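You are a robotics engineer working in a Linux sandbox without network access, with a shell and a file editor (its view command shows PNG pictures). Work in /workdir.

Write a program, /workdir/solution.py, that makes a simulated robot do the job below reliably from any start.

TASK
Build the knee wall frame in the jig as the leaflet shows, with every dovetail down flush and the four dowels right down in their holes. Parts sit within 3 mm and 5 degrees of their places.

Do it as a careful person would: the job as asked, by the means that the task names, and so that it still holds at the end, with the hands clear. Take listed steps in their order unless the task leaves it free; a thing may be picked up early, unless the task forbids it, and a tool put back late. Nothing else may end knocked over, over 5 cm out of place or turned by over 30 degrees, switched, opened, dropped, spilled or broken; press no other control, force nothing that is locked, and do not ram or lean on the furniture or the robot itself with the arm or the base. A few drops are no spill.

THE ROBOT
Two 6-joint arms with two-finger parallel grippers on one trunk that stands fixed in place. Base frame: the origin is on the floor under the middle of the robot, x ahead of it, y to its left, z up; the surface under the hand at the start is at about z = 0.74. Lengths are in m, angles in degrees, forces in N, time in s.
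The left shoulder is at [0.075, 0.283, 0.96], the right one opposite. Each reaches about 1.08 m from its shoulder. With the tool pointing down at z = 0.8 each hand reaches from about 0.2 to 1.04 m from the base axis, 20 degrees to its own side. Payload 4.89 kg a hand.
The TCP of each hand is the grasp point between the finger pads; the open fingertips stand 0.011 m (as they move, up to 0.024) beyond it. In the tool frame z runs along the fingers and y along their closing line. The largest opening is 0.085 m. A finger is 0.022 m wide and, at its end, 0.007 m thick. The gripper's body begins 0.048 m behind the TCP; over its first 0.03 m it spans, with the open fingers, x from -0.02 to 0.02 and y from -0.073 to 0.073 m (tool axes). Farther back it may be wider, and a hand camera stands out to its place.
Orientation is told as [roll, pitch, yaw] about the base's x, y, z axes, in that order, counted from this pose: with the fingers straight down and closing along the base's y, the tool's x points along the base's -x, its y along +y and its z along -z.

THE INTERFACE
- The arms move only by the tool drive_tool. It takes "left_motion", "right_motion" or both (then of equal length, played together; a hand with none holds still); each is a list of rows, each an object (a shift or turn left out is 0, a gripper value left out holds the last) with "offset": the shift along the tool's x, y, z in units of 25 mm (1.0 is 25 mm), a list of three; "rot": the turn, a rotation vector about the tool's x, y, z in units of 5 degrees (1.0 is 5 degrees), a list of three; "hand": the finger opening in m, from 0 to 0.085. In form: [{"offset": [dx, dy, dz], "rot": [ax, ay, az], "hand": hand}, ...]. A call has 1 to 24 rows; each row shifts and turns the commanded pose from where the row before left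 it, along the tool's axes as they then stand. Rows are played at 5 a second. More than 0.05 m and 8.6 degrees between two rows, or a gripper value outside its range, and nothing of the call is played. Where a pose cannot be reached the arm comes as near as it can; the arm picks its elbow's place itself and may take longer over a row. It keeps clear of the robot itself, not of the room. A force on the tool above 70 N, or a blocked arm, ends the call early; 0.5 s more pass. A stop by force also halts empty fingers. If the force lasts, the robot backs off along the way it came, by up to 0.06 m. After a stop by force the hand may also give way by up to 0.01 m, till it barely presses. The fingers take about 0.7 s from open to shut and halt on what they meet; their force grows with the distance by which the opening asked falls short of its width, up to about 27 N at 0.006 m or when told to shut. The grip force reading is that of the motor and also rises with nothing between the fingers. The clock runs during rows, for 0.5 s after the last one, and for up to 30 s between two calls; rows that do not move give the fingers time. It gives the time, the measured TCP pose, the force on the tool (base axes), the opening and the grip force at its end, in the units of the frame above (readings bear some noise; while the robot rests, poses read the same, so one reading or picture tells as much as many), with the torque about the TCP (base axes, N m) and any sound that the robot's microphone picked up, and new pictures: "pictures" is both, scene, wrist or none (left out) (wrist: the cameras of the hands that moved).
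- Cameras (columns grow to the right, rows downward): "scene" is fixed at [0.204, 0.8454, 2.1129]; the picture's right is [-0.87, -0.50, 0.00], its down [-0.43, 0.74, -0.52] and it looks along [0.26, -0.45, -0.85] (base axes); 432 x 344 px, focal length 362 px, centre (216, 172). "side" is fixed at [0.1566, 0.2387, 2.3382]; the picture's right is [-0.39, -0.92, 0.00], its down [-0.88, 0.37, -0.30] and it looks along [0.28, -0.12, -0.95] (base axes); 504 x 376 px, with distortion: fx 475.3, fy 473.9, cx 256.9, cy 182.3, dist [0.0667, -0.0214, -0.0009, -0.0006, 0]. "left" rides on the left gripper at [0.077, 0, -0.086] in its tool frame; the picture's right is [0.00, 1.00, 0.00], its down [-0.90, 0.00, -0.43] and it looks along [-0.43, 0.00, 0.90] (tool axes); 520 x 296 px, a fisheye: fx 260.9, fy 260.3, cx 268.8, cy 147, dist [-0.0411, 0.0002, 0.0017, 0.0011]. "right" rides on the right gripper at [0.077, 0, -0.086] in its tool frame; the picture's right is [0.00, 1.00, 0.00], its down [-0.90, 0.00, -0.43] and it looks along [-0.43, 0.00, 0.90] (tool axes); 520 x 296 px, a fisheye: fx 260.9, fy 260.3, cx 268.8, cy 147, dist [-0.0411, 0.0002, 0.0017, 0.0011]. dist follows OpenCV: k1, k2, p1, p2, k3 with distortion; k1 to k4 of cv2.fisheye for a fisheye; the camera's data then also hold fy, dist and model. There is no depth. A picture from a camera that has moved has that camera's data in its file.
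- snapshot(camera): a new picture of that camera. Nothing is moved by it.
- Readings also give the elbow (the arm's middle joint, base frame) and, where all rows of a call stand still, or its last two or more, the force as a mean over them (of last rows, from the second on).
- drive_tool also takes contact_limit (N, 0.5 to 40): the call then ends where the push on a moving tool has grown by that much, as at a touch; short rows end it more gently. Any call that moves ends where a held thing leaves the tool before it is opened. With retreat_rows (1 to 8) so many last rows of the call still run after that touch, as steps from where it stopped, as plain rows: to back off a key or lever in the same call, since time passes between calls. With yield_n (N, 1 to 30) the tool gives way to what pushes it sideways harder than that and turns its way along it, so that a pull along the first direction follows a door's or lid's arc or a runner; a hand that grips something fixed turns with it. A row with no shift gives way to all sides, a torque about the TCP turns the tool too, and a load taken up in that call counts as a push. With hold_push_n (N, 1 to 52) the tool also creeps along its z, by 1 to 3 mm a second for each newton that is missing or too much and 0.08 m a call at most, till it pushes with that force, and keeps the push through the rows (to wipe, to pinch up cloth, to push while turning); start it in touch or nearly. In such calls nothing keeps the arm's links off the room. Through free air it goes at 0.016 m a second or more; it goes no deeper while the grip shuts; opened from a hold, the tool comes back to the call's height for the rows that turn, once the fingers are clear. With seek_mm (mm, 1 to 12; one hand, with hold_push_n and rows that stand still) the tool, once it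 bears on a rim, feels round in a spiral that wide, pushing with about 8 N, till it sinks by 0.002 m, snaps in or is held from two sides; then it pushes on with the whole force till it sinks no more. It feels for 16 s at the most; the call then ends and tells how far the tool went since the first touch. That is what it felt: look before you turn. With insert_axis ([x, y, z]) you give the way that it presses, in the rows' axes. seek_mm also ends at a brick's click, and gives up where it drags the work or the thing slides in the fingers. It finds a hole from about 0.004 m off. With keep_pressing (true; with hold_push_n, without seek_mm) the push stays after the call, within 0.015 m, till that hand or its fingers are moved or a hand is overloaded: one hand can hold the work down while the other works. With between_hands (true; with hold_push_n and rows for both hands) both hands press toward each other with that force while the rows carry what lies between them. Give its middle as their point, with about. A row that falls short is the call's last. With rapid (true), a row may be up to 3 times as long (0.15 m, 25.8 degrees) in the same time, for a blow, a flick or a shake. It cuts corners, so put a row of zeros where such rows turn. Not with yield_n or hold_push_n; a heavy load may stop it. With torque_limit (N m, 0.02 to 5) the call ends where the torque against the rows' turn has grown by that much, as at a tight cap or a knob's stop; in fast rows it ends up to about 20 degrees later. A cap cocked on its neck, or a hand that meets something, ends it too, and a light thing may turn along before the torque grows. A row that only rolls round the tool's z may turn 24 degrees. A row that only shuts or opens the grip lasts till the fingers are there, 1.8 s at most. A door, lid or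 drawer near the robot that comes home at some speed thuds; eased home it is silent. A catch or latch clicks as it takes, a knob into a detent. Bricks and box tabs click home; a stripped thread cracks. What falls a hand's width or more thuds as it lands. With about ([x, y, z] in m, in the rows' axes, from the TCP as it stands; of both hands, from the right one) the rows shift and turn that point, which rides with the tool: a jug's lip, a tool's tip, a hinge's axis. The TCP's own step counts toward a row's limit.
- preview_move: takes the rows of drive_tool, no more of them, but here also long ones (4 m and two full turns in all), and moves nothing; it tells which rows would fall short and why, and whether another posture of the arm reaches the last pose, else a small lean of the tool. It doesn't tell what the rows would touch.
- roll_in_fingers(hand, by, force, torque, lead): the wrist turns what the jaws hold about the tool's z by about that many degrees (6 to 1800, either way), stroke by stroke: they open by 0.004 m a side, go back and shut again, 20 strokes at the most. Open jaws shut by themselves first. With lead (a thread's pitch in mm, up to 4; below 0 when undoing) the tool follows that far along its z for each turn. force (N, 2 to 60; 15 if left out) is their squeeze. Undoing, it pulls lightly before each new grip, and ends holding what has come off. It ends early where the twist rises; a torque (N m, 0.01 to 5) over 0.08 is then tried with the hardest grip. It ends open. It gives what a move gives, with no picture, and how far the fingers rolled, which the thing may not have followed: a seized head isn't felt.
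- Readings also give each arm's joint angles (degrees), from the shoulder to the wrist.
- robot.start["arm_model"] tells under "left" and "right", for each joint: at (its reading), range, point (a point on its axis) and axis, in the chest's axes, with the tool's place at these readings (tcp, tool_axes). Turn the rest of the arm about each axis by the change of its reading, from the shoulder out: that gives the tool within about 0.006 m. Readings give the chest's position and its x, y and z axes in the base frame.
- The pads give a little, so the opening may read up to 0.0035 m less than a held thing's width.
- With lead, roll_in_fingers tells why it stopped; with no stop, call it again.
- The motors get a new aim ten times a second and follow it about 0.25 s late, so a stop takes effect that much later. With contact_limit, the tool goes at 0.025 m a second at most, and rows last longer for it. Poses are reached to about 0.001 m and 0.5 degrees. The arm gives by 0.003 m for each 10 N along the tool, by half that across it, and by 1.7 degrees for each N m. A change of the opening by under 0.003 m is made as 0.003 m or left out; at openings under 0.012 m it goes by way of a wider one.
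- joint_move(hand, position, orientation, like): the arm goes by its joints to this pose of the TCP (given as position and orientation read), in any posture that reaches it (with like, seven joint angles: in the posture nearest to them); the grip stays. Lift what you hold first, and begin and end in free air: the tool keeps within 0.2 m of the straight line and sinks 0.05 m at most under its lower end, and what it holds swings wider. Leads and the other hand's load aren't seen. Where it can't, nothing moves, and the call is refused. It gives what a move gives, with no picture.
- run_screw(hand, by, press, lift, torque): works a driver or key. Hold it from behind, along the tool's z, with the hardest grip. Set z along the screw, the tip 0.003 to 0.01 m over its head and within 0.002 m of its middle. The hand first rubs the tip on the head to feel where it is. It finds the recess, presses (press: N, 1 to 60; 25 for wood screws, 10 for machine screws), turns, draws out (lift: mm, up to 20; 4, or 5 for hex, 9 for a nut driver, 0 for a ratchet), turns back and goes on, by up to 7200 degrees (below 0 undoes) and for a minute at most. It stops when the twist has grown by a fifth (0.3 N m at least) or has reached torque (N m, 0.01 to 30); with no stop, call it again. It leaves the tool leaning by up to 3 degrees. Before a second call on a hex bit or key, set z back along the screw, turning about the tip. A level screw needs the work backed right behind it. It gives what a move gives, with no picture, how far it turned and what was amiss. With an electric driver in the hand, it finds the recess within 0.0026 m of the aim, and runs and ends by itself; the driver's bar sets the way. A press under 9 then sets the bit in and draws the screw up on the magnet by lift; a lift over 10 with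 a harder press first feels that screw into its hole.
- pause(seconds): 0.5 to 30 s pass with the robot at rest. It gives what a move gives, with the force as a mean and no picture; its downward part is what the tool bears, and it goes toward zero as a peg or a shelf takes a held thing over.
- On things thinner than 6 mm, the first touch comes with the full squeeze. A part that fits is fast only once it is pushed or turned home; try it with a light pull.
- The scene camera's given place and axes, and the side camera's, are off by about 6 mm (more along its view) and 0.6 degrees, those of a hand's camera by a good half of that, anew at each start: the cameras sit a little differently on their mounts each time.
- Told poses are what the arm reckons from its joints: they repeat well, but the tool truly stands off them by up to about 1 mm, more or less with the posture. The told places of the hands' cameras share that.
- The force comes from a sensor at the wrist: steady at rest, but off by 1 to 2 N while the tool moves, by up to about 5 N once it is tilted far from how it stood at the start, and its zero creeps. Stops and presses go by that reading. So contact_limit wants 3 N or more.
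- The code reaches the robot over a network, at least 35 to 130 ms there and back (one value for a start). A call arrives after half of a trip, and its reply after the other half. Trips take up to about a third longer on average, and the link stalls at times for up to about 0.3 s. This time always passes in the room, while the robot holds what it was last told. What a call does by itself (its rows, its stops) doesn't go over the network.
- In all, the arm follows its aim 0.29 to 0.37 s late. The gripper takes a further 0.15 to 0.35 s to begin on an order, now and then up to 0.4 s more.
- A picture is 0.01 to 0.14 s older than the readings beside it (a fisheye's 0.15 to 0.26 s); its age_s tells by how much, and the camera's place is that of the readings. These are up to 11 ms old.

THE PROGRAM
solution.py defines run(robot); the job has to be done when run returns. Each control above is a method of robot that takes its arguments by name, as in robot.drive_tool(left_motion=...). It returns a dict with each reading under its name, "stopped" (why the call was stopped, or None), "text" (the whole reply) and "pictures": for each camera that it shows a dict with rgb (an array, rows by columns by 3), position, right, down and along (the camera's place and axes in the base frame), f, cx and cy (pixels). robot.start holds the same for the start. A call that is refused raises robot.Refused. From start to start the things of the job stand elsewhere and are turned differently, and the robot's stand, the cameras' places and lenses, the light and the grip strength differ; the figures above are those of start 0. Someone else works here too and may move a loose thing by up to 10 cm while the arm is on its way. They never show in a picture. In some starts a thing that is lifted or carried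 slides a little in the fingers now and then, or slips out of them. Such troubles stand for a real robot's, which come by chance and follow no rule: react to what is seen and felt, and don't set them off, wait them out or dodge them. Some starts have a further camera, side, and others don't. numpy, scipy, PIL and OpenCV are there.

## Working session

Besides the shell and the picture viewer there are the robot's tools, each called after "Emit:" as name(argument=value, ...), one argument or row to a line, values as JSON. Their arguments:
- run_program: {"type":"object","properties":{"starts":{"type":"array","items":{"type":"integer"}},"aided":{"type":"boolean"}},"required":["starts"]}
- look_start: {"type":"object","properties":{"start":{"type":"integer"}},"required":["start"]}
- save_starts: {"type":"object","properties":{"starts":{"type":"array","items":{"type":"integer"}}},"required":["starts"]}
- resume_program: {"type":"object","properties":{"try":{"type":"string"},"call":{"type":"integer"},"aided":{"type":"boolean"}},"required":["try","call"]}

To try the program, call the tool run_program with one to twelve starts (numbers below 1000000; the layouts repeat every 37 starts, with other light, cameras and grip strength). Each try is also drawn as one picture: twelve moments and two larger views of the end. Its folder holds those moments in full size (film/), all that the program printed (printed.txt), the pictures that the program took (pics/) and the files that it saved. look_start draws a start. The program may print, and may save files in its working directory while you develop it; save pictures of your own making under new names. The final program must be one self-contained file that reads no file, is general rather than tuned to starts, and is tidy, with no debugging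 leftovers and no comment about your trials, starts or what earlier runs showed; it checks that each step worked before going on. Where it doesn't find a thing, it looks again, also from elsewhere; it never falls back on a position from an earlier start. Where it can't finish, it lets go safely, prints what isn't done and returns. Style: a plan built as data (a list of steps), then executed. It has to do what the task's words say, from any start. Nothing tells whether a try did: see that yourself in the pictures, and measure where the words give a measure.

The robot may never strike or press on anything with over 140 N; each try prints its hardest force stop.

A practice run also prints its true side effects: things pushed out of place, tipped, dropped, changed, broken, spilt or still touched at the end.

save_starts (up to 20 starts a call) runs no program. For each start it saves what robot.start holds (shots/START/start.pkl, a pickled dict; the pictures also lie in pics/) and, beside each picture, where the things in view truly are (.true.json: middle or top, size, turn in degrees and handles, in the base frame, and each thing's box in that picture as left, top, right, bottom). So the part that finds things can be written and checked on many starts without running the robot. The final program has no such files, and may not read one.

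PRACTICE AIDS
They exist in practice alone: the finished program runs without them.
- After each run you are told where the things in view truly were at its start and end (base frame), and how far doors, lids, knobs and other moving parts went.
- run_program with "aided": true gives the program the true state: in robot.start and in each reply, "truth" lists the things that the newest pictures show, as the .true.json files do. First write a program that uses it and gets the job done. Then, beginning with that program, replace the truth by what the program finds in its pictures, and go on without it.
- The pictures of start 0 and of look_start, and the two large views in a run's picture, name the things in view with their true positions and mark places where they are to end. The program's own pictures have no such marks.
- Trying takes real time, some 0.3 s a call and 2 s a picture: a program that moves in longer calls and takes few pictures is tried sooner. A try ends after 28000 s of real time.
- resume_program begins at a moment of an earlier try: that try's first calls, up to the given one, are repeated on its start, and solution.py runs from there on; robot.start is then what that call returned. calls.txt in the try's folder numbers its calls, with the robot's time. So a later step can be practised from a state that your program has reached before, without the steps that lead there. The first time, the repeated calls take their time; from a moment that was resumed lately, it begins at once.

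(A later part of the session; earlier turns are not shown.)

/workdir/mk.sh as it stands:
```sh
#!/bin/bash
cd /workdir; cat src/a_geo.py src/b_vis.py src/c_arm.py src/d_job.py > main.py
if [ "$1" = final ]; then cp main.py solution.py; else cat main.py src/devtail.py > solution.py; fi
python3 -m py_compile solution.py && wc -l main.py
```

```bash
cd /workdir; sed -n 260,640p src/d_job.py; cat src/devtail.py src/harness.py
```

```text
        for x, yaws in ((-0.181, (90, -90)), (0.181, (-90, 90))):
            x, y, _ = apply(self.bench.jig.pose, (x, 0.19 * arm.side, 0))
            views += [self.look_from(arm, camera_at(x, y - 0.077 * np.sign(yaw), 1.0, yaw, 5)) for yaw in yaws]
        return views

    def survey(self):
        bench, views = self.bench, []
        bench.jig = None
        for arm in self.arms:
            views += self.sweep(arm)
            bench.jig = bench.jig or find_jig(views)
            if bench.jig:
                views += self.study_jig(arm)
        if not bench.jig:
            raise Setback("the jig is not to be seen")
        fit(views, [bench.jig], (12, 8, 8, 6, 4, 3, 2), calibrate=True)
        grid = Grid((0.72, 0.03), (0.5, 0.87))
        timbers = find_timbers(views, grid, [step.shape for step in self.todo if step.shape is not DOWEL])
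        fit(views, [bench.jig] + timbers, (4, 3, 2, 2, 2), calibrate=True)
        if min(bench.jig.support) < 0.6:
            raise Setback("the jig does not look as it should")
        bench.loose = timbers + find_racked_dowels(views, grid, timbers)
        bench.leaflet = find_leaflet(views, bench.jig)
        covered = np.vstack([apply(bench.jig.pose, JIG.points)] + [footprint(part) for part in bench.loose])
        bench.bounds = covered[:, :2].min(axis=0), covered[:, :2].max(axis=0)

    def missing(self):
        return Counter(step.shape for step in self.todo) - Counter(part.shape.kind for part in self.bench.loose)

    def stations(self, arm, site, height, yaws):
        """Tool poses round a spot from which the camera looks at it."""
        for yaw in yaws:
            tools = (pose(site[0] - nearer, site[1], height, yaw=yaw) @ pose(-0.04) @ FINGERS_DOWN
                     for nearer in np.arange(0, 0.3, 0.04))
            yield from islice((tool for tool in tools if arm.reaches(tool)
                               and self.bench.clears_leaflet(tool, hand_points(WIDE_OPEN))), 1)

    def inspect(self, site):
        """Looks at a spot from all round for what is missing; returns spots that need a closer look."""
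        bench, arm = self.bench, self.arm_for(site)
        views = [self.look_from(arm, tool) for tool in self.stations(arm, site, 1.02, range(-150, 151, 50))]
        for part in [part for part in bench.loose if np.linalg.norm(part.pose[:2, 3] - site[:2]) < 0.2]:
            if not self.still_there(views, part):
                bench.loose.remove(part)
        grid, unknown = Grid(site[:2], (0.3, 0.3)), []
        timbers = [shape for shape in self.missing().elements() if shape is not DOWEL]
        if timbers:
            strays, unknown = find_strays(views, grid, timbers, bench.things())
            bench.loose += [levelled(views, stray) for stray in strays]
        if self.missing()[DOWEL]:
            dowels = find_racked_dowels(views, grid, bench.loose + bench.placed)
            bench.loose += dowels or find_lying_dowels(views, grid, bench.things())
        return [spot for spot in unknown if np.linalg.norm((spot - site)[:2]) > 0.06]

    @staticmethod
    def still_there(views, part):
        """Brings the part's pose up to date, unless it is gone. Its edges are weaker among other wood."""
        seen = Thing(part.shape, part.pose)
        fit(views, [seen], (8, 6, 4, 3, 2, 2))
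        needed = (0.65, 0.65) if level_under(part) == TABLE and part.shape.kind is not DOWEL else (0.45, 0.3)
        if np.any(seen.support < np.array(needed)):
            return False
        part.pose = seen.pose
        return True

    def track_down(self, step):
        """Follows up where things went astray, then the rest of the table if the step's part is missing."""
        leads, self.leads = self.leads, []
        last = leads[-1] if leads else self.bench.jig.pose[:3, 3]
        everywhere = apply(self.bench.jig.pose, list(product((-0.08, 0.22), (-0.52, -0.18, 0.18, 0.52), (0,))))
        for site in leads + sorted(everywhere, key=lambda site: np.linalg.norm(site - last)):
            if self.missing()[step.shape] or (self.missing() and any(site is lead for lead in leads)):
                for spot in self.inspect(site)[:2]:
                    if self.missing()[step.shape]:
                        self.inspect(spot)

    # Handling a part

    def reach_for(self, route):
        """Brings the fingers to the part, after a last look at it."""
        arm, part, hold = self.use(route.arm), route.part, route.hold
        self.travel(arm, backed_off(route.grasp, LOOK_BACK), hold.opening)
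        if not self.still_there([arm.look()], part):
            self.lose(part, part.pose[:3, 3])
            raise Setback(f"the {part.shape.name} is no longer where it was")
        arm.settle(backed_off(route.grasp, 0.045))
        if arm.feel(route.grasp, 8 if hold.margin > 0 else 15, stride=0.005):
            self.bench.failed[hold] += 20
            self.lose(part, part.pose[:3, 3])
            raise Setback(f"the fingers met something on the way to the {part.shape.name}")

    def grasp(self, route):
        arm, part, hold = route.arm, route.part, route.hold
        self.reach_for(route)
        arm.set_fingers(0)
        self.carrying, route.origin = route, route.grasp @ hold.grip
        route.grip = centred(inverse(arm.tool) @ route.origin)
        self.check_hold()
        if route.shape is not DOWEL and not self.measure_grip(arm.look(), route.shape):
            self.bench.failed[hold] += 20
            self.release()
            raise Setback(f"the {part.shape.name} is not in the fingers as it should be")

    def lose(self, part, site):
        self.bench.loose.remove(part)
        self.leads.append(site)

    def holds_part(self):
        return abs(self.carrying.arm.reading("finger_gap") - self.carrying.shape.width) < 0.004

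    def check_hold(self):
        if not self.holds_part():
            raise Setback(f"the {self.carrying.shape.name} is not in the fingers")

    def measure_grip(self, view, shape):
        """Finds how the part sits in the fingers, and tells whether it could be made out."""
        route = self.carrying
        self.check_hold()
        held = find_held(view, shape, route.grip)
        if held:
            route.grip = centred(inverse(view.tool) @ held.pose)
        return bool(held)

    def lift(self):
        route = self.carrying
        start, lift = route.arm.tool, self.bench.lift(route.part, route.held)
        if lift > 0.005:
            route.arm.move(raised(start, min(lift, 0.03)), stride=0.01)
            self.check_hold()
            route.arm.move(self.bench.lifted(route.arm, start, lift), stride=0.02)
        self.check_hold()

    def bring(self):
        """Carries the part to its seat and lowers it in; tells whether it went right down."""
        route, arm, shape = self.carrying, self.carrying.arm, self.carrying.shape
        self.lift()
        above = raised(route.seat, self.bench.lift(route.part, route.seat))
        if shape is DOWEL:
            above = above @ pose(*-0.025 * unit(inverse(route.grip)[:3, 0] * (1, 1, 0)))
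        self.travel(arm, route.tool_for(above))
        view = arm.look()
        self.measure_grip(view, shape)
        if shape is DOWEL and route.seat is not route.origin:
            route.seat = find_hole(view, route.seat)
        clear = {DOWEL: HOLE_DEPTH, PLATE: 0.025}.get(shape, HEIGHT) + 0.009
        arm.settle(route.tool_for(raised(route.seat, min(clear, above[2, 3] - route.seat[2, 3]))))
        self.lower()
        self.measure_grip(arm.look(), SET_DOWEL if shape is DOWEL else shape)
        if shape is DOWEL:
            return route.held[2, 3] - route.seat[2, 3] < HOLE_DEPTH - 0.015
        return is_seated(shape, route.held, route.seat)

    def lower(self):
        """Lowers the part until it goes no further; a brush in passing does not count."""
        route, arm = self.carrying, self.carrying.arm
        goal = route.tool_for(raised(route.seat, -0.004))
        for _ in range(5):
            before = arm.tool[2, 3]
            touched = arm.feel(goal, route.shape.push)
            self.check_hold()
            if not touched or arm.tool[2, 3] > before - 0.001 or arm.tool[2, 3] < goal[2, 3] + 0.006:
                return

    def release(self):
        """Lets go and draws back. The part then counts as astray until it has been seen."""
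        route, self.carrying = self.carrying, None
        self.lose(route.part, route.held[:3, 3])
        route.arm.set_fingers(route.hold.opening)
        route.arm.move(backed_off(route.arm.tool, 0.04), backed_off(route.arm.tool, LOOK_BACK), stride=0.02)

    def put_back(self):
        self.carrying.seat = self.carrying.origin
        self.bring()
        self.release()

    # Setting things right

    def roll_over(self, route):
        """Rolls a toppled timber over its edge, past the point of balance, and eases it down."""
        arm, shape = route.arm, route.shape
        self.grasp(route)
        tools = rolled(arm.tool, route.part)
        arm.move(*(raised(tool, 0.002) for tool in tools), stride=0.01)
        arm.feel(raised(tools[-1], -0.002), 4, stride=0.0005)
        self.carrying = None
        self.lose(route.part, arm.tool[:3, 3])
        arm.set_fingers(shape.width + 0.004)
        arm.move(backed_off(arm.tool, 0.07), stride=0.004)
        arm.move(raised(arm.tool, 0.1))

    def slide(self, route):
        """Drags or pushes a timber along the surface that it lies on."""
        arm, move = route.arm, route.seat @ inverse(route.part.pose)
        self.reach_for(route)
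        self.lose(route.part, route.seat[:3, 3])
        arm.set_fingers(0)
        arm.feel(raised(move @ arm.tool, 0.002), 15, stride=0.005)
        arm.set_fingers(route.hold.opening)
        arm.move(backed_off(arm.tool, 0.06), stride=0.01)

    def move_aside(self, route):
        self.grasp(route)
        self.bring()
        self.release()

    def sort_out(self, part):
        """Makes one move toward having the timber upright and free."""
        bench = self.bench
        remedies = [(bench.rolling, self.roll_over), (bench.way_aside, self.move_aside), (bench.way_out, self.slide)]
        for plan, remedy in remedies:
            route = plan(part)
            if route:
                return remedy(route)
        self.lose(part, part.pose[:3, 3])
        raise Setback(f"there is no way to take the {part.shape.name} from where it lies")

    def choose(self, step, parts):
        """The route for this step, such that the part's twin can still be set as well."""
        twins = [other for other in self.todo if other is not step and other.shape is step.shape]
        routes = [route for route in (self.bench.route(part, step) for part in parts) if route]
        if len(routes) == 2 and len(twins) == 1:
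            for route in routes:
                rest = self.bench.route(parts[route.part is parts[0]], twins[0])
                route.cost += rest.cost if rest else 1000
        return min(routes, key=lambda route: route.cost, default=None)

    def prepare(self, step):
        """Deals with what has fallen or shifted, and returns the step's route; None if its part is in already."""
        bench, seats = self.bench, [self.bench.seat(step) @ pose(yaw=turn) for turn in step.shape.symmetries]
        if step.shape is DOWEL and self.leads and self.dowel_is_home(self.arm_for(seats[0][:3, 3]), seats[0]):
            return None
        for _ in range(ATTEMPTS):
            self.track_down(step)
            parts = [part for part in bench.loose if part.shape.kind is step.shape]
            if not parts:
                raise Setback(f"no {step.shape.name} is to be seen")
            for part, seat in product(parts, seats):
                if part.shape is step.shape and is_seated(part.shape, part.pose, seat):
                    bench.loose.remove(part)
                    return None
            stray = max(filter(is_astray, bench.loose), key=lambda part: part.pose[2, 3], default=None)
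            if stray and stray.shape.carried is not step.shape:
                self.sort_out(stray)
                continue
            route = self.choose(step, [stray] if stray else parts)
            if route:
                return route
            if step.shape is DOWEL:
                self.lose(stray or parts[0], (stray or parts[0]).pose[:3, 3])
                raise Setback("there is no way to take the dowel to its hole")
            self.sort_out(stray or parts[0])
        raise Setback(f"the {step.shape.name} cannot be got ready")

    # The steps

    def dowel_rise(self, arm, seat):
        """How far the dowel in this hole stands proud of its place; None if none is seen there."""
        tools = self.stations(arm, seat[:3, 3], seat[2, 3] + 0.09, sorted(range(-120, 121, 30), key=abs))
        nearest = min(tools, key=lambda tool: round(np.linalg.norm((tool @ pose(-0.04) - seat)[:2, 3]), 2))
        views, dowel = [self.look_from(arm, nearest)], Thing(SET_DOWEL, seat, (0.001, 0.001, 0.004) + (1e-5,) * 3)
        scan(views, dowel, [raised(seat, rise) for rise in np.arange(-0.002, HOLE_DEPTH, 0.001)], 0.0012)
        fit(views, [dowel], (3, 2, 2))
        return dowel.pose[2, 3] - seat[2, 3] if min(dowel.support) > 0.5 else None

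    def press_down(self, arm, top):
        """Presses on the top of a set dowel with the shut fingertips."""
        tools = [backed_off(compose((top @ hold.tool)[:3, :3], top[:3, 3]), fingertip_reach(0)) for hold in DOWEL.holds]
        tools = [tool for tool in tools if self.bench.clears_leaflet(tool, PALM_POINTS) and arm.reaches(raised(tool, 0.05))]
        tool = min(tools, key=lambda tool: awkwardness(tool) + 300 * tool[2, 2])
        self.travel(arm, raised(tool, 0.05), 0)
        arm.settle(raised(tool, 0.01))
        arm.feel(raised(tool, -HOLE_DEPTH), 18)
        arm.move(raised(arm.tool, 0.05))

    def dowel_is_home(self, arm, seat):
        """Looks whether a dowel is right down in this hole, and presses it home if it stands proud."""
        rise = self.dowel_rise(arm, seat)
        if rise is not None and rise > 0.002:
            self.press_down(arm, raised(seat, rise))
            rise = self.dowel_rise(arm, seat)
        return rise is not None and rise < 0.004

    def confirm(self, route):
        """Checks the part that has just been let go."""
        if route.shape is DOWEL:
            in_place = self.dowel_is_home(route.arm, route.seat)
        else:
            seen = Thing(route.shape, route.seat, (0.001, 0.001, 0.005, 0.3, 1, 0.5))
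            fit([route.arm.look()], [seen], (4, 3, 2, 2))
            in_place = seen.support[0] > 0.8 and abs(seen.pose[2, 3] - route.seat[2, 3]) < 0.004
        if not in_place:
            raise Setback(f"the {route.shape.name} is not seen in its place")
        self.leads.pop()

    def set_part(self, step):
        if not self.carrying:
            route = self.prepare(step)
            if route is None:
                return
            self.grasp(route)
        route = self.carrying
        if not self.bring():
            raise Setback(f"the {step.shape.name} did not go right down")
        self.release()
        self.confirm(route)

    def recover(self, step):
        """Notes where a part slipped out; a part still held gets one more try, then a fresh grasp."""
        route = self.carrying
        if not route:
            return
        route.arm.set_fingers(0)
        route.setbacks += 1
        if not self.holds_part():
            self.carrying = None
            self.lose(route.part, route.arm.tool[:3, 3])
            route.arm.set_fingers(route.hold.opening)
        elif route.setbacks > 4:
            self.release()
        elif route.setbacks > 2 or route.shape is not step.shape or not self.is_bound_for(route, step):
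            self.bench.failed[route.hold] += 20
            self.put_back()

    def is_bound_for(self, route, step):
        return route.seat is not None and np.linalg.norm((route.seat - self.bench.seat(step))[:3, 3]) < 0.005

    def attempt(self, step):
        self.bench.failed.clear()
        for _ in range(ATTEMPTS):
            try:
                self.set_part(step)
                return True
            except Setback as setback:
                print(f"Setback: {setback}.")
            while self.carrying and not succeeds(self.recover, step):
                pass
        return False

    def build(self):
        if any(succeeds(self.survey) for _ in range(3)):
            while self.todo and self.attempt(self.todo[0]):
                step = self.todo.pop(0)
                self.bench.placed.append(Thing(step.shape, self.bench.seat(step)))
        if self.carrying and not succeeds(self.put_back) and self.carrying:
            succeeds(self.release)
        for arm in self.arms:
            succeeds(self.park, arm)


def succeeds(action, *arguments):
    try:
        action(*arguments)
        return True
    except Setback as setback:
        print(f"Setback: {setback}.")
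        return False


def is_astray(part):
    """Anything but upright on the table or in the rack."""
    return part.shape is not RACKED_DOWEL and not (isinstance(part.shape, Timber) and level_under(part) == TABLE)


def camera_at(x, y, z, yaw, tilt):
    """The tool pose that has the hand's camera at this place."""
    return pose(x, y, z, pitch=tilt, yaw=yaw) @ FINGERS_DOWN @ pose(-0.077, 0, 0.086)


def run(robot):
    builder = Builder(robot, build_plan())
    builder.build()
    for step in builder.todo:
        print(f"Not done: {step}.")
    if not builder.todo:
        print("The frame is built and dowelled.")


# ======== development logging
import pickle as _pk, time as _tm, traceback as _tb, builtins as _bi
_LOG, _REC = [], []
def _log(*a): _LOG.append(' '.join(str(x) for x in a))
def _f(v, k=1000, n=1): return '[' + ' '.join(f'{x*k:.{n}f}' for x in np.ravel(v)) + ']'
def _p(m): return _f(m[:3, 3]) + _f(Rotation.from_matrix(m[:3, :3]).as_euler('xyz', degrees=True), 1)
class _Proxy:
    def __init__(s, r): s.r, s.start, s.Refused, s.n = r, r.start, r.Refused, 0
    def __getattr__(s, name):
        def call(**kw):
            s.n += 1
            try: R = getattr(s.r, name)(**kw)
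            except s.Refused as e:
                _REC.append(str(e)); _log(f'#{s.n} REFUSED', e); raise
            c = dict(R); c['pictures'] = {k: {a: b for a, b in v.items() if a != 'rgb'} for k, v in (R.get('pictures') or {}).items()}; _REC.append(c)
            h = 'left' if 'left_motion' in kw else 'right'
            o = {k: v for k, v in kw.items() if 'motion' not in k}
            if 'pictures' in o: _log(f'#{s.n} pic {h}', [(t['name'][:5], t['centre'], t['yaw'], t['tilt']) for t in R.get('truth', []) if np.linalg.norm(np.subtract(t['centre'], R[h + '_position'])[:2]) < 0.06] or '')
            else: _log(f'#{s.n} {h[0]} t{R["t"]:.0f} n{len(kw.get(h + "_motion", []))}', _f(R[h + '_position']), _f(R[h + '_orientation'], 1), 'F' + _f(R[h + '_contact_force'], 1), 'T' + _f(R[h + '_wrist_torque'], 1, 2), f'g{R[h + "_finger_gap"]*1000:.1f}', o or '', R['stopped'] or '')
            return R
        return call
_fit = fit
_quiet = [0]
def fit(views, things, *a, **k):
    P = [t.pose for t in things]; _fit(views, things, *a, **k)
    if k.get('calibrate'): _log('   calib', _p(things[0].pose), _f(things[0].support, 1, 2), [_f(twist_between(np.eye(4), c.mount) * [1e3, 1e3, 1e3, 1, 1, 1], 1, 2) for c in dict.fromkeys(v.camera for v in views)])
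    elif not _quiet[0]:
        for t, p in zip(things, P):
            _log('   fit', 'held' if k.get('held') else '', getattr(t.shape, 'name', type(t.shape).__name__), 'moved', _f(twist_between(p, t.pose) * [1e3, 1e3, 1e3, 1, 1, 1], 1, 2), 'sup', _f(t.support, 1, 2), _p(t.pose), ('tool ' + _p(inverse(views[0].tool) @ t.pose)) if k.get('held') else '')
def _wrap(cls, name, before=None, after=None):
    old = getattr(cls, name)
    def new(s, *a, **k):
        if before: before(s, *a)
        r = old(s, *a, **k)
        if after: after(s, r, *a)
        return r
    setattr(cls, name, new)
def _q(n): _quiet[0] += n
def _n(t): return t.shape.name[:5] + ('' if not isinstance(t.shape, Toppled) else '/side' if t.shape.width > 0.05 else '/down') + ('/lying' if t.shape is LYING_DOWEL else '')
def _stock(s): _log('   stock', '; '.join(_n(t) + _p(t.pose) + _f(t.support, 1, 2) for t in s.bench.loose))
_wrap(Builder, 'survey', lambda s, *a: _q(1), lambda s, r, *a: (_q(-1), _stock(s)))
_seen = []
def _insp(s, r, site):
    _q(-1); _log('   found', '; '.join(_n(t) + _p(t.pose) + _f(t.support, 1, 2) for t in s.bench.loose if t not in _seen), 'unknown', _f(r), 'missing', [k.name for k in s.missing().elements()])
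    T = {(t['name'][:10], tuple(t['centre']), t['yaw'], t['tilt']) for R in _REC[-14:] if isinstance(R, dict) for t in R.get('truth', []) if np.linalg.norm(np.subtract(t['centre'], site)[:2]) < 0.3 and (t['tilt'] > 1 or not 0.77 < t['centre'][2] < 0.81)}
    if T: _log('   truth', T)
def _insp0(s, site): _q(1); _seen[:] = s.bench.loose; _log('   SITE', _f(site))
_wrap(Builder, 'inspect', _insp0, _insp)
_wrap(Builder, 'set_part', lambda s, st: _log('==', st))
_wrap(Builder, 'roll_over', lambda s, st: _log('   ROLL'))
_wrap(Builder, 'slide', lambda s, st: _log('   SLIDE'))
_wrap(Builder, 'reach_for', lambda s, r: _log('   route', _n(r.part), r.arm.name, 'cost', round(r.cost), 'open', round(r.hold.opening, 3), 'grip', _p(r.hold.grip), 'grasp', _p(r.grasp @ FINGERS_DOWN), 'seat', _p(r.seat) if r.seat is not None else ''))
def print(*a): _log('!!', *a); _bi.print(*[str(x)[:150] for x in a])
_run = run
def run(robot):
    t0 = _tm.process_time()
    try: _run(_Proxy(robot))
    except BaseException: _log(_tb.format_exc()); _bi.print(_tb.format_exc()[-600:])
    finally:
        _log('cpu', round(_tm.process_time() - t0))
        open('log.txt', 'w').write('\n'.join(_LOG) + '\n')
        st = dict(robot.start); st['pictures'] = {}
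        _pk.dump((st, _REC), open('rec.pkl', 'wb'))

# ---- dev harness: forced drops
_H = dict(rows=None, n=0)
_rng = None
_drive0 = Arm._drive
def _drive(s, rows, **o):
    if _H['rows'] is not None and not o and 'offset' in rows[0]:
        if _H['rows'] < len(rows):
            k = _H['rows']; _H['rows'] = None; rows = [dict(r) for r in rows[:k + 4]]
            spin = _rng.normal(size=3) * (0.6, 0.3, 0.0)
            for r in rows[max(k - 1, 0):k + 2]:
                v = np.add(r['rot'], spin); r['rot'] = (v * min(1, 1.7 / (np.linalg.norm(v) + 1e-9))).tolist()
            rows[k]['hand'] = min(s.reading('finger_gap') + 0.02, 0.085)
            _drive0(s, rows); _drive0(s, [{'hand': 0}, {}, {}]); _log('   FORCED DROP'); return 'forced'
        _H['rows'] -= len(rows)
    return _drive0(s, rows, **o)
Arm._drive = _drive
_bring0 = Builder.bring
_dropped = []
def _bring(s):
    global _rng
    if _rng is None: _rng = np.random.default_rng(int(abs(s.bench.jig.pose[:2, 3].sum()) * 1e7) + SEED)
    st = s.todo[0]
    if st not in _dropped and s.is_bound_for(s.carrying, st):
        _dropped.append(st)
        if _rng.random() < CHANCE.get(st.shape, 0.7):
            d = np.linalg.norm((s.carrying.seat - s.carrying.part.pose)[:2, 3])
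            _H['rows'] = int(_rng.integers(6, 11 + d / 0.03))
    try: return _bring0(s)
    finally: _H['rows'] = None
Builder.bring = _bring
def _attempt(s, step, old=Builder.attempt):
    ok = old(s, step)
    if not ok: _log('!! GAVE UP'); _bi.print('GAVE UP', step)
    return ok
Builder.attempt = _attempt
ATTEMPTS = 6
def print(*a):
    _log('!!', *a)
    if 'forced' not in str(a[0]) and 'Not done' not in str(a[0]) and _H.get('last') != a[0]: _bi.print(*[str(x)[:110] for x in a])
    _H['last'] = a[0]
```

```bash
cd /workdir; ./mk.sh
```

```text
1698 main.py
```

Emit:
run_program(
  starts=[15,18,19,20,21,22,23,25],
)

```text
start 15: the program ran to its end; ended at 792 s after 362 calls; force stops 0; side effects: none; picture: runs/012_start15/film.png
truly, at the start (base frame, m): wall plate middle [0.663, 0.304, 0.772], turned -179.0 degrees; wall plate middle [0.67, -0.328, 0.772], turned -1.0 degrees; end stud middle [0.608, 0.476, 0.772], turned 4.0 degrees; end stud middle [0.629, -0.395, 0.772], turned 1.0 degrees; jamb stud middle [0.615, 0.372, 0.772], turned -3.0 degrees; jamb stud middle [0.682, -0.472, 0.772], turned 4.0 degrees; hatch rail middle [0.553, 0.583, 0.772], turned 167.0 degrees; hatch rail middle [0.587, -0.622, 0.772], turned -178.0 degrees; dovetailed nogging middle [0.868, 0.596, 0.771], turned 171.0 degrees; dovetailed nogging middle [0.96, -0.445, 0.771], turned -145.0 degrees; jack stud middle [0.969, 0.482, 0.771], turned 85.0 degrees; jack stud middle [0.535, -0.55, 0.771], turned 18.0 degrees; locating dowel middle [0.945, -0.063, 0.777], turned -90.0 degrees; locating dowel middle [0.945, -0.108, 0.777], turned -90.0 degrees; locating dowel middle [0.945, -0.153, 0.777], turned -90.0 degrees; locating dowel middle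 [0.945, -0.198, 0.777], turned -90.0 degrees
truly, at the end (base frame, m): wall plate middle [0.494, 0.0, 0.784], turned -90.0 degrees; wall plate middle [0.856, 0.0, 0.784], turned 90.0 degrees; end stud middle [0.674, 0.221, 0.784], turned 0.0 degrees; end stud middle [0.675, -0.221, 0.784], turned 180.0 degrees; jamb stud middle [0.674, 0.101, 0.784], turned 0.0 degrees; jamb stud middle [0.675, -0.101, 0.784], turned 180.0 degrees; hatch rail middle [0.762, 0.0, 0.784], turned 90.0 degrees; hatch rail middle [0.586, 0.0, 0.784], turned -90.0 degrees; dovetailed nogging middle [0.675, 0.161, 0.783], turned -90.0 degrees; dovetailed nogging middle [0.675, -0.162, 0.783], turned -90.0 degrees; jack stud middle [0.809, 0.0, 0.783], turned 0.0 degrees; jack stud middle [0.54, 0.0, 0.783], turned 0.0 degrees; locating dowel middle [0.864, 0.16, 0.807], turned -88.0 degrees; locating dowel middle [0.486, 0.161, 0.807], turned -90.0 degrees; locating dowel middle [0.865, -0.161, 0.807], turned -90.0 degrees; locating dowel middle [0.486, -0.161, 0.807], turned -91.0 degrees
The frame is built and dowelled.

start 18: the program ran to its end; ended at 1031 s after 433 calls; force stops 0; side effects: none; picture: runs/012_start18/film.png
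truly, at the start (base frame, m): wall plate middle [0.658, 0.462, 0.772], turned 175.0 degrees; wall plate middle [0.644, -0.15, 0.772], turned -2.0 degrees; end stud middle [0.562, 0.647, 0.772], turned -4.0 degrees; end stud middle [0.582, -0.228, 0.772], turned 1.0 degrees; jamb stud middle [0.579, 0.541, 0.772], turned 0.0 degrees; jamb stud middle [0.61, -0.304, 0.772], turned 1.0 degrees; hatch rail middle [0.519, 0.766, 0.772], turned 4.0 degrees; hatch rail middle [0.928, -0.293, 0.772], turned -128.0 degrees; dovetailed nogging middle [0.684, 0.749, 0.771], turned 56.0 degrees; dovetailed nogging middle [0.74, -0.404, 0.771], turned -15.0 degrees; jack stud middle [0.835, 0.572, 0.771], turned -167.0 degrees; jack stud middle [0.579, -0.405, 0.771], turned -79.0 degrees; locating dowel middle [0.895, 0.042, 0.777], turned -90.0 degrees; locating dowel middle [0.895, -0.003, 0.777], turned -90.0 degrees; locating dowel middle [0.895, -0.048, 0.777], turned -90.0 degrees
truly, at the end (base frame, m): wall plate middle [0.806, 0.15, 0.784], turned 90.0 degrees; wall plate middle [0.443, 0.15, 0.784], turned -90.0 degrees; end stud middle [0.624, 0.371, 0.784], turned 0.0 degrees; end stud middle [0.625, -0.071, 0.784], turned -180.0 degrees; jamb stud middle [0.624, 0.251, 0.784], turned 0.0 degrees; jamb stud middle [0.624, 0.049, 0.784], turned -180.0 degrees; hatch rail middle [0.712, 0.15, 0.784], turned 90.0 degrees; hatch rail middle [0.537, 0.15, 0.784], turned -90.0 degrees; dovetailed nogging middle [0.625, 0.312, 0.783], turned -90.0 degrees; dovetailed nogging middle [0.625, -0.011, 0.783], turned -90.0 degrees; jack stud middle [0.759, 0.15, 0.783], turned -180.0 degrees; jack stud middle [0.49, 0.15, 0.783], turned 0.0 degrees; locating dowel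 middle [0.436, -0.011, 0.807], turned -90.0 degrees; locating dowel middle [0.814, 0.311, 0.807], turned -90.0 degrees; locating dowel middle [0.436, 0.311, 0.807], turned -90.0 degrees; locating dowel middle [0.815, -0.011, 0.807], turned -90.0 degrees
The frame is built and dowelled.

start 19: the program ran to its end; ended at 758 s after 349 calls; force stops 0; side effects: none; picture: runs/012_start19/film.png
truly, at the start (base frame, m): wall plate middle [0.687, 0.313, 0.772], turned 175.0 degrees; wall plate middle [0.704, -0.311, 0.772], turned -5.0 degrees; end stud middle [0.651, 0.476, 0.772], turned 4.0 degrees; end stud middle [0.685, -0.41, 0.772], turned -1.0 degrees; jamb stud middle [0.609, 0.396, 0.772], turned -2.0 degrees; jamb stud middle [0.642, -0.468, 0.772], turned 0.0 degrees; hatch rail middle [0.568, 0.609, 0.772], turned 148.0 degrees; hatch rail middle [0.792, -0.582, 0.772], turned -2.0 degrees; dovetailed nogging middle [0.774, 0.6, 0.771], turned 34.0 degrees; dovetailed nogging middle [0.972, -0.461, 0.771], turned -150.0 degrees; jack stud middle [0.9, 0.428, 0.771], turned -13.0 degrees; jack stud middle [0.576, -0.558, 0.771], turned 176.0 degrees; locating dowel middle [0.945, -0.063, 0.777], turned -90.0 degrees; locating dowel middle [0.945, -0.108, 0.777], turned -90.0 degrees; locating dowel middle [0.945, -0.153, 0.777], turned -90.0 degrees; locating dowel middle [0.945, -0.198, 0.777], turned -90.0 degrees
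truly, at the end (base frame, m): wall plate middle [0.856, 0.0, 0.784], turned 90.0 degrees; wall plate middle [0.494, 0.001, 0.784], turned -90.0 degrees; end stud middle [0.675, 0.221, 0.784], turned 0.0 degrees; end stud middle [0.675, -0.221, 0.784], turned 180.0 degrees; jamb stud middle [0.675, 0.101, 0.784], turned 0.0 degrees; jamb stud middle [0.675, -0.101, 0.784], turned 180.0 degrees; hatch rail middle [0.763, 0.0, 0.784], turned 90.0 degrees; hatch rail middle [0.587, 0.0, 0.784], turned -90.0 degrees; dovetailed nogging middle [0.675, 0.161, 0.783], turned -90.0 degrees; dovetailed nogging middle [0.675, -0.16, 0.783], turned 90.0 degrees; jack stud middle [0.809, 0.0, 0.783], turned 0.0 degrees; jack stud middle [0.54, 0.0, 0.783], turned 180.0 degrees; locating dowel middle [0.864, 0.161, 0.807], turned -90.0 degrees; locating dowel middle [0.486, 0.162, 0.807], turned -90.0 degrees; locating dowel middle [0.864, -0.161, 0.807], turned -90.0 degrees; locating dowel middle [0.486, -0.161, 0.807], turned -90.0 degrees
The frame is built and dowelled.

start 20: the program ran to its end; ended at 752 s after 353 calls; force stops 0; side effects: none; picture: runs/012_start20/film.png
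truly, at the start (base frame, m): wall plate middle [0.56, 0.311, 0.772], turned -179.0 degrees; wall plate middle [0.558, -0.317, 0.772], turned -4.0 degrees; end stud middle [0.516, 0.469, 0.772], turned -1.0 degrees; end stud middle [0.543, -0.402, 0.772], turned -2.0 degrees; jamb stud middle [0.536, 0.403, 0.772], turned 2.0 degrees; jamb stud middle [0.476, -0.471, 0.772], turned 1.0 degrees; hatch rail middle [0.491, 0.565, 0.772], turned 154.0 degrees; hatch rail middle [0.485, -0.598, 0.772], turned -4.0 degrees; dovetailed nogging middle [0.77, 0.584, 0.771], turned 143.0 degrees; dovetailed nogging middle [0.869, -0.323, 0.771], turned 105.0 degrees; jack stud middle [0.79, 0.403, 0.771], turned -41.0 degrees; jack stud middle [0.751, -0.525, 0.771], turned 37.0 degrees; locating dowel middle [0.845, -0.063, 0.777], turned -90.0 degrees; locating dowel middle [0.845, -0.108, 0.777], turned -90.0 degrees; locating dowel middle [0.845, -0.153, 0.777], turned -90.0 degrees; locating dowel middle [0.845, -0.198, 0.777], turned -90.0 degrees
truly, at the end (base frame, m): wall plate middle [0.756, 0.0, 0.784], turned 90.0 degrees; wall plate middle [0.394, 0.0, 0.784], turned -90.0 degrees; end stud middle [0.574, 0.221, 0.784], turned 0.0 degrees; end stud middle [0.575, -0.221, 0.784], turned 180.0 degrees; jamb stud middle [0.574, 0.101, 0.784], turned 0.0 degrees; jamb stud middle [0.575, -0.101, 0.784], turned 180.0 degrees; hatch rail middle [0.662, 0.0, 0.784], turned 90.0 degrees; hatch rail middle [0.487, 0.0, 0.784], turned -90.0 degrees; dovetailed nogging middle [0.574, 0.161, 0.783], turned 90.0 degrees; dovetailed nogging middle [0.575, -0.161, 0.783], turned 90.0 degrees; jack stud middle [0.708, 0.0, 0.783], turned 0.0 degrees; jack stud middle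 [0.44, 0.0, 0.783], turned 0.0 degrees; locating dowel middle [0.764, 0.161, 0.807], turned -91.0 degrees; locating dowel middle [0.386, 0.161, 0.807], turned -90.0 degrees; locating dowel middle [0.763, -0.161, 0.807], turned -90.0 degrees; locating dowel middle [0.386, -0.16, 0.807], turned -90.0 degrees
The frame is built and dowelled.

start 21: the program ran to its end; ended at 1126 s after 466 calls; force stops 0; side effects: none; picture: runs/012_start21/film.png
truly, at the start (base frame, m): wall plate middle [0.656, 0.33, 0.772], turned -179.0 degrees; wall plate middle [0.651, -0.31, 0.772], turned 0.0 degrees; end stud middle [0.632, 0.478, 0.772], turned 1.0 degrees; end stud middle [0.642, -0.4, 0.772], turned 1.0 degrees; jamb stud middle [0.544, 0.412, 0.772], turned -1.0 degrees; jamb stud middle [0.555, -0.474, 0.772], turned 0.0 degrees; hatch rail middle [0.519, 0.543, 0.772], turned 2.0 degrees; hatch rail middle [0.69, -0.579, 0.772], turned -169.0 degrees; dovetailed nogging middle [0.884, 0.499, 0.771], turned 7.0 degrees; dovetailed nogging middle [0.98, -0.332, 0.771], turned 69.0 degrees; jack stud middle [0.706, 0.585, 0.771], turned 3.0 degrees; jack stud middle [0.504, -0.605, 0.771], turned -56.0 degrees; locating dowel middle [0.895, -0.063, 0.777], turned -90.0 degrees; locating dowel middle [0.895, -0.108, 0.777], turned -90.0 degrees; locating dowel middle [0.895, -0.153, 0.777], turned -90.0 degrees; locating dowel middle [0.895, -0.198, 0.777], turned -90.0 degrees
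truly, at the end (base frame, m): wall plate middle [0.444, 0.0, 0.784], turned -90.0 degrees; wall plate middle [0.806, -0.001, 0.784], turned 90.0 degrees; end stud middle [0.625, 0.22, 0.784], turned 0.0 degrees; end stud middle [0.625, -0.222, 0.784], turned 180.0 degrees; jamb stud middle [0.625, 0.1, 0.784], turned 0.0 degrees; jamb stud middle [0.625, -0.101, 0.784], turned 180.0 degrees; hatch rail middle [0.537, 0.0, 0.784], turned -90.0 degrees; hatch rail middle [0.712, -0.001, 0.784], turned 90.0 degrees; dovetailed nogging middle [0.625, 0.16, 0.783], turned -90.0 degrees; dovetailed nogging middle [0.625, -0.161, 0.783], turned -90.0 degrees; jack stud middle [0.758, -0.001, 0.783], turned 0.0 degrees; jack stud middle [0.49, 0.0, 0.783], turned 0.0 degrees; locating dowel middle [0.814, 0.16, 0.807], turned -90.0 degrees; locating dowel middle [0.436, 0.161, 0.807], turned -90.0 degrees; locating dowel middle [0.814, -0.161, 0.807], turned -118.0 degrees; locating dowel middle [0.436, -0.161, 0.807], turned -90.0 degrees
Setback: the right arm was stopped: stopped in row 5 (right hand): the held thing left the tool; the commanded pose is now the measured one.
The frame is built and dowelled.

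start 22: the program ran to its end; ended at 7661 s after 3234 calls; force stops 0; side effects: none; picture: runs/012_start22/film.png
truly, at the start (base frame, m): wall plate middle [0.565, 0.319, 0.772], turned 176.0 degrees; wall plate middle [0.614, -0.301, 0.772], turned 3.0 degrees; end stud middle [0.498, 0.475, 0.772], turned -1.0 degrees; end stud middle [0.497, -0.376, 0.772], turned 3.0 degrees; jamb stud middle [0.555, 0.401, 0.772], turned -1.0 degrees; jamb stud middle [0.553, -0.473, 0.772], turned 6.0 degrees; hatch rail middle [0.419, 0.575, 0.772], turned 161.0 degrees; hatch rail middle [0.59, -0.585, 0.772], turned -178.0 degrees; dovetailed nogging middle [0.784, 0.483, 0.771], turned -78.0 degrees; dovetailed nogging middle [0.987, -0.388, 0.771], turned -102.0 degrees; jack stud middle [0.635, 0.577, 0.771], turned 17.0 degrees; jack stud middle [0.397, -0.615, 0.771], turned -146.0 degrees; locating dowel middle [0.845, -0.063, 0.777], turned -90.0 degrees; locating dowel middle [0.845, -0.108, 0.777], turned -90.0 degrees; locating dowel middle [0.845, -0.153, 0.777], turned -90.0 degrees; locating dowel middle [0.845, -0.198, 0.777], turned -90.0 degrees
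truly, at the end (base frame, m): wall plate middle [0.756, 0.0, 0.784], turned 90.0 degrees; wall plate middle [0.614, -0.301, 0.772], turned 3.0 degrees; end stud middle [0.498, 0.475, 0.772], turned -1.0 degrees; end stud middle [0.497, -0.376, 0.772], turned 3.0 degrees; jamb stud middle [0.555, 0.401, 0.772], turned -1.0 degrees; jamb stud middle [0.553, -0.473, 0.772], turned 6.0 degrees; hatch rail middle [0.419, 0.575, 0.772], turned 161.0 degrees; hatch rail middle [0.59, -0.585, 0.772], turned -178.0 degrees; dovetailed nogging middle [0.784, 0.483, 0.771], turned -78.0 degrees; dovetailed nogging middle [0.987, -0.388, 0.771], turned -102.0 degrees; jack stud middle [0.635, 0.577, 0.771], turned 17.0 degrees; jack stud middle [0.397, -0.615, 0.771], turned -146.0 degrees; locating dowel middle [0.845, -0.063, 0.777], turned -90.0 degrees; locating dowel middle [0.845, -0.108, 0.777], turned -90.0 degrees; locating dowel middle [0.845, -0.153, 0.777], turned -90.0 degrees; locating dowel middle [0.845, -0.198, 0.777], turned -90.0 degrees
Setback: no wall plate is to be seen.
Setback: no wall plate is to be seen.
Setback: no wall plate is to be seen.
Setback: no wall plate is to be seen.
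Setback: no wall plate is to be seen.
Setback: no wall plate is to be seen.
Setback: no wall plate is to be seen.
Setback: no wall plate is to be seen.
Setback: no wall plate is to be seen.
Setback: no wall plate is to be seen.
Not done: wall plate at (-0.181, +0.000) in the jig.
Not done: end stud at (+0.000, -0.221) in the jig.
Not done: end stud at (+0.000, +0.221) in the jig.
Not done: jamb stud at (+0.000, -0.101) in the jig.
Not done: jamb stud at (+0.000, +0.101) in the jig.
Not done: nogging at (+0.000, -0.161) in the jig.
Not done: nogging at (+0.000, +0.161) in the jig.
Not done: hatch rail at (+0.088, +0.000) in the jig.
Not done: hatch rail at (-0.088, +0.000) in the jig.
Not done: jack stud at (+0.135, +0.000) in the jig.
Not done: jack stud at (-0.135, +0.000) in the jig.
Not done: dowel at (-0.188, -0.161) in the jig.
Not done: dowel at (+0.188, -0.161) in the jig.
Not done: dowel at (+0.188, +0.161) in the jig.
Not done: dowel at (-0.188, +0.161) in the jig.

start 23: the program ran to its end; ended at 851 s after 384 calls; force stops 0; side effects: none; picture: runs/012_start23/film.png
truly, at the start (base frame, m): wall plate middle [0.561, 0.368, 0.772], turned 176.0 degrees; wall plate middle [0.69, -0.269, 0.772], turned 1.0 degrees; end stud middle [0.543, 0.522, 0.772], turned -1.0 degrees; end stud middle [0.528, -0.336, 0.772], turned 0.0 degrees; jamb stud middle [0.518, 0.451, 0.772], turned -1.0 degrees; jamb stud middle [0.536, -0.403, 0.772], turned 0.0 degrees; hatch rail middle [0.452, 0.648, 0.772], turned -36.0 degrees; hatch rail middle [0.641, -0.525, 0.772], turned -155.0 degrees; dovetailed nogging middle [0.61, 0.628, 0.771], turned -141.0 degrees; dovetailed nogging middle [0.814, -0.385, 0.771], turned 141.0 degrees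; jack stud middle [0.785, 0.547, 0.771], turned 96.0 degrees; jack stud middle [0.428, -0.5, 0.771], turned -3.0 degrees; locating dowel middle [0.845, -0.013, 0.777], turned -90.0 degrees; locating dowel middle [0.845, -0.058, 0.777], turned -90.0 degrees; locating dowel middle [0.845, -0.103, 0.777], turned -90.0 degrees; locating dowel middle [0.845, -0.148, 0.777], turned -90.0 degrees
truly, at the end (base frame, m): wall plate middle [0.394, 0.049, 0.784], turned -90.0 degrees; wall plate middle [0.756, 0.05, 0.784], turned 90.0 degrees; end stud middle [0.574, 0.271, 0.784], turned 0.0 degrees; end stud middle [0.575, -0.172, 0.784], turned -180.0 degrees; jamb stud middle [0.575, 0.151, 0.784], turned 0.0 degrees; jamb stud middle [0.576, -0.052, 0.784], turned -180.0 degrees; hatch rail middle [0.487, 0.049, 0.784], turned -90.0 degrees; hatch rail middle [0.663, 0.05, 0.784], turned 90.0 degrees; dovetailed nogging middle [0.575, 0.211, 0.783], turned 90.0 degrees; dovetailed nogging middle [0.575, -0.112, 0.783], turned 90.0 degrees; jack stud middle [0.709, 0.05, 0.783], turned 180.0 degrees; jack stud middle [0.44, 0.049, 0.783], turned 0.0 degrees; locating dowel middle [0.764, 0.211, 0.807], turned -90.0 degrees; locating dowel middle [0.386, 0.21, 0.807], turned -90.0 degrees; locating dowel middle [0.764, -0.111, 0.807], turned -90.0 degrees; locating dowel middle [0.386, -0.112, 0.807], turned -90.0 degrees
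Setback: the fingers met something on the way to the nogging.
The frame is built and dowelled.

start 25: the program ran to its end; ended at 1063 s after 492 calls; force stops 0; side effects: none; picture: runs/012_start25/film.png
truly, at the start (base frame, m): wall plate middle [0.574, 0.302, 0.772], turned -178.0 degrees; wall plate middle [0.648, -0.298, 0.772], turned -177.0 degrees; end stud middle [0.596, 0.469, 0.772], turned 4.0 degrees; end stud middle [0.526, -0.407, 0.772], turned 0.0 degrees; jamb stud middle [0.545, 0.376, 0.772], turned -177.0 degrees; jamb stud middle [0.522, -0.481, 0.772], turned 2.0 degrees; hatch rail middle [0.45, 0.543, 0.772], turned 0.0 degrees; hatch rail middle [0.643, -0.587, 0.772], turned 31.0 degrees; dovetailed nogging middle [0.449, 0.616, 0.771], turned 26.0 degrees; dovetailed nogging middle [0.793, -0.423, 0.771], turned -70.0 degrees; jack stud middle [0.691, 0.573, 0.771], turned 73.0 degrees; jack stud middle [0.388, -0.588, 0.771], turned -47.0 degrees; locating dowel middle [0.845, -0.063, 0.777], turned -90.0 degrees; locating dowel middle [0.845, -0.108, 0.777], turned -90.0 degrees; locating dowel middle [0.845, -0.153, 0.777], turned -90.0 degrees; locating dowel middle [0.845, -0.198, 0.777], turned -90.0 degrees
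truly, at the end (base frame, m): wall plate middle [0.393, 0.0, 0.784], turned -90.0 degrees; wall plate middle [0.756, 0.001, 0.784], turned 90.0 degrees; end stud middle [0.575, 0.221, 0.784], turned 0.0 degrees; end stud middle [0.574, -0.221, 0.784], turned -180.0 degrees; jamb stud middle [0.575, -0.101, 0.784], turned -180.0 degrees; jamb stud middle [0.575, 0.101, 0.784], turned 0.0 degrees; hatch rail middle [0.487, 0.0, 0.784], turned -90.0 degrees; hatch rail middle [0.663, 0.0, 0.784], turned 90.0 degrees; dovetailed nogging middle [0.575, 0.161, 0.783], turned -90.0 degrees; dovetailed nogging middle [0.575, -0.16, 0.783], turned -90.0 degrees; jack stud middle [0.71, 0.0, 0.783], turned 0.0 degrees; jack stud middle [0.44, 0.0, 0.783], turned 0.0 degrees; locating dowel middle [0.764, 0.162, 0.807], turned -91.0 degrees; locating dowel middle [0.386, 0.161, 0.807], turned -79.0 degrees; locating dowel middle [0.764, -0.16, 0.807], turned -90.0 degrees; locating dowel middle [0.386, -0.161, 0.807], turned -90.0 degrees
Setback: the right arm was stopped: stopped in row 22 (right hand): the held thing left the tool; the commanded pose is now the measured one.
Setback: the left arm was stopped: stopped in row 12 (left hand): the held thing left the tool; the commanded pose is now the measured one.
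Setback: the right arm was stopped: stopped in row 4 (right hand): the held thing left the tool; the commanded pose is now the measured one.
The frame is built and dowelled.
```

```bash
cd /workdir; head -c 5000 runs/012_start22/log.txt | grep -v '^#' | cut -c1-1500; grep -n -v '^#' runs/012_start22/log.txt | sed -n 1,40p | cut -c1-400
```

```text
   calib [575.7 0.3 815.0][-0.0 -0.0 0.0] [0.96 0.95] ['[2.78 0.55 -4.52 0.01 -0.09 0.37]', '[-1.19 -1.67 -3.02 -0.05 -0.09 0.43]']
   calib [575.5 0.1 815.0][-0.0 -0.0 0.0] [0.90 0.86] ['[3.19 1.35 -2.45 0.19 -0.14 0.35]', '[-1.48 -1.47 -1.11 0.03 -0.04 0.44]']
   stock wall [565.9 318.9 803.0][-0.0 0.0 176.0][0.90 0.99]; end s[498.5 474.3 803.0][-0.0 0.0 178.5][1.00 0.99]; end s[498.0 -375.3 803.0][0.0 0.0 -177.4][0.96 0.95]; jamb [555.1 400.5 803.0][0.0 -0.0 -1.3][0.99 1.00]; jamb [553.9 -472.6 803.0][-0.0 -0.0 6.3][1.00 1.00]; hatch[419.8 574.1 803.0][-0.0 -0.0 -18.8][1.00 0.99]; noggi[784.0 482.8 803.0][-0.0 0.0 101.8][0.99 0.98]; noggi[987.8 -387.9 803.0][-0.0 -0.0 77.5][0.97 0.96]; jack [636.1 577.0 803.0][0.0 -0.0 17.0][1.00 0.99]; jack [398.0 -614.6 803.0][-0.0 0.0 33.9][0.99 0.99]; dowel[845.3 -196.8 810.0][-0.0 0.0 -0.0][0.97 1.00]; dowel[845.1 -151.7 810.0][0.0 0.0 0.0][0.93 0.98]; dowel[845.1 -106.6 810.0][0.0 0.0 0.0][0.94 0.93]; dowel[845.0 -61.3 810.0][-0.0 -0.0 0.0][0.97 0.96]
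== wall plate at (+0.181, +0.000) in the jig
   SITE [495.4 180.1 815.0]
59:   calib [575.7 0.3 815.0][-0.0 -0.0 0.0] [0.96 0.95] ['[2.78 0.55 -4.52 0.01 -0.09 0.37]', '[-1.19 -1.67 -3.02 -0.05 -0.09 0.43]']
60:   calib [575.5 0.1 815.0][-0.0 -0.0 0.0] [0.90 0.86] ['[3.19 1.35 -2.45 0.19 -0.14 0.35]', '[-1.48 -1.47 -1.11 0.03 -0.04 0.44]']
61:   stock wall [565.9 318.9 803.0][-0.0 0.0 176.0][0.90 0.99]; end s[498.5 474.3 803.0][-0.0 0.0 178.5][1.00 0.99]; end s[498.0 -375.3 803.0][0.0 0.0 -177.4][0.96 0.95]; jamb [555.1 400.5 803.0][0.0 -0.0 -1.3][0.99 1.00]; jamb [553.9 -472.6 803.0][-0.0 -0.0 6.3][1.00 1.00]; hatch[419.8 574.1 803.0][-0.0 -0.0 -18.8][1.00 0.99]; noggi[784.0 482.8 803.0][-0.0 0.0 101.8][0.99 0.98]; noggi[987.8 -387
62:== wall plate at (+0.181, +0.000) in the jig
63:   SITE [495.4 180.1 815.0]
80:   found  unknown [489.0 441.3 800.3 530.0 374.1 777.8 644.9 376.1 832.2] missing ['wall plate', 'hatch rail']
81:   SITE [489.0 441.3 800.3]
97:   found  unknown [] missing ['wall plate', 'hatch rail']
98:   SITE [530.0 374.1 777.8]
114:   found  unknown [812.5 493.8 781.8] missing ['wall plate', 'hatch rail']
115:   SITE [495.5 -179.9 815.0]
131:   found  unknown [466.1 -452.2 802.8 540.2 -317.2 802.4 629.2 -433.4 804.3] missing ['wall plate', 'hatch rail']
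132:   SITE [466.1 -452.2 802.8]
149:   found  unknown [535.5 -317.4 804.5 571.5 -586.6 803.1] missing ['wall plate', 'hatch rail']
150:   SITE [540.2 -317.2 802.4]
165:   found  unknown [598.9 -597.6 797.9] missing ['wall plate', 'hatch rail']
166:   SITE [795.5 -179.9 815.1]
182:   found  unknown [563.7 -311.4 803.4 642.0 -431.8 803.7 973.8 -362.4 830.3 576.3 -372.7 812.2] missing ['wall plate', 'hatch rail']
183:   SITE [563.7 -311.4 803.4]
199:   found hatch/down[608.4 -583.8 803.0][0.0 0.0 -178.4][0.90 0.45] unknown [838.0 -290.2 803.2 497.0 -318.7 802.5 632.8 -548.8 808.1] missing ['wall plate']
200:   SITE [642.0 -431.8 803.7]
216:   found  unknown [507.9 -317.6 802.6 764.3 -280.9 803.6 836.7 -287.1 803.9 931.1 -401.7 846.0] missing ['wall plate', 'hatch rail']
217:   SITE [795.4 180.1 815.0]
233:   found  unknown [607.0 441.3 828.5 593.8 365.5 881.4 632.0 396.7 814.2] missing ['wall plate', 'hatch rail']
234:   SITE [607.0 441.3 828.5]
250:   found  unknown [] missing ['wall plate', 'hatch rail']
251:   SITE [593.8 365.5 881.4]
267:   found  unknown [] missing ['wall plate', 'hatch rail']
268:   SITE [495.4 520.1 814.9]
284:   found  unknown [698.5 337.4 842.7] missing ['wall plate', 'hatch rail']
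285:   SITE [698.5 337.4 842.7]
301:   found  unknown [] missing ['wall plate', 'hatch rail']
302:   SITE [495.6 -519.9 815.0]
319:   found  unknown [565.3 -305.1 803.4 221.3 -804.6 798.6] missing ['wall plate', 'hatch rail']
320:   SITE [565.3 -305.1 803.4]
335:   found  unknown [600.4 -577.4 801.6] missing ['wall plate', 'hatch rail']
336:   SITE [221.3 -804.6 798.6]
353:   found  unknown [507.3 -588.0 802.4 406.8 -525.3 813.6] missing ['wall plate', 'hatch rail']
354:   SITE [795.6 -519.9 815.1]
369:   found  unknown [681.5 -300.9 802.6 575.2 -592.1 802.6] missing ['wall plate', 'hatch rail']
```

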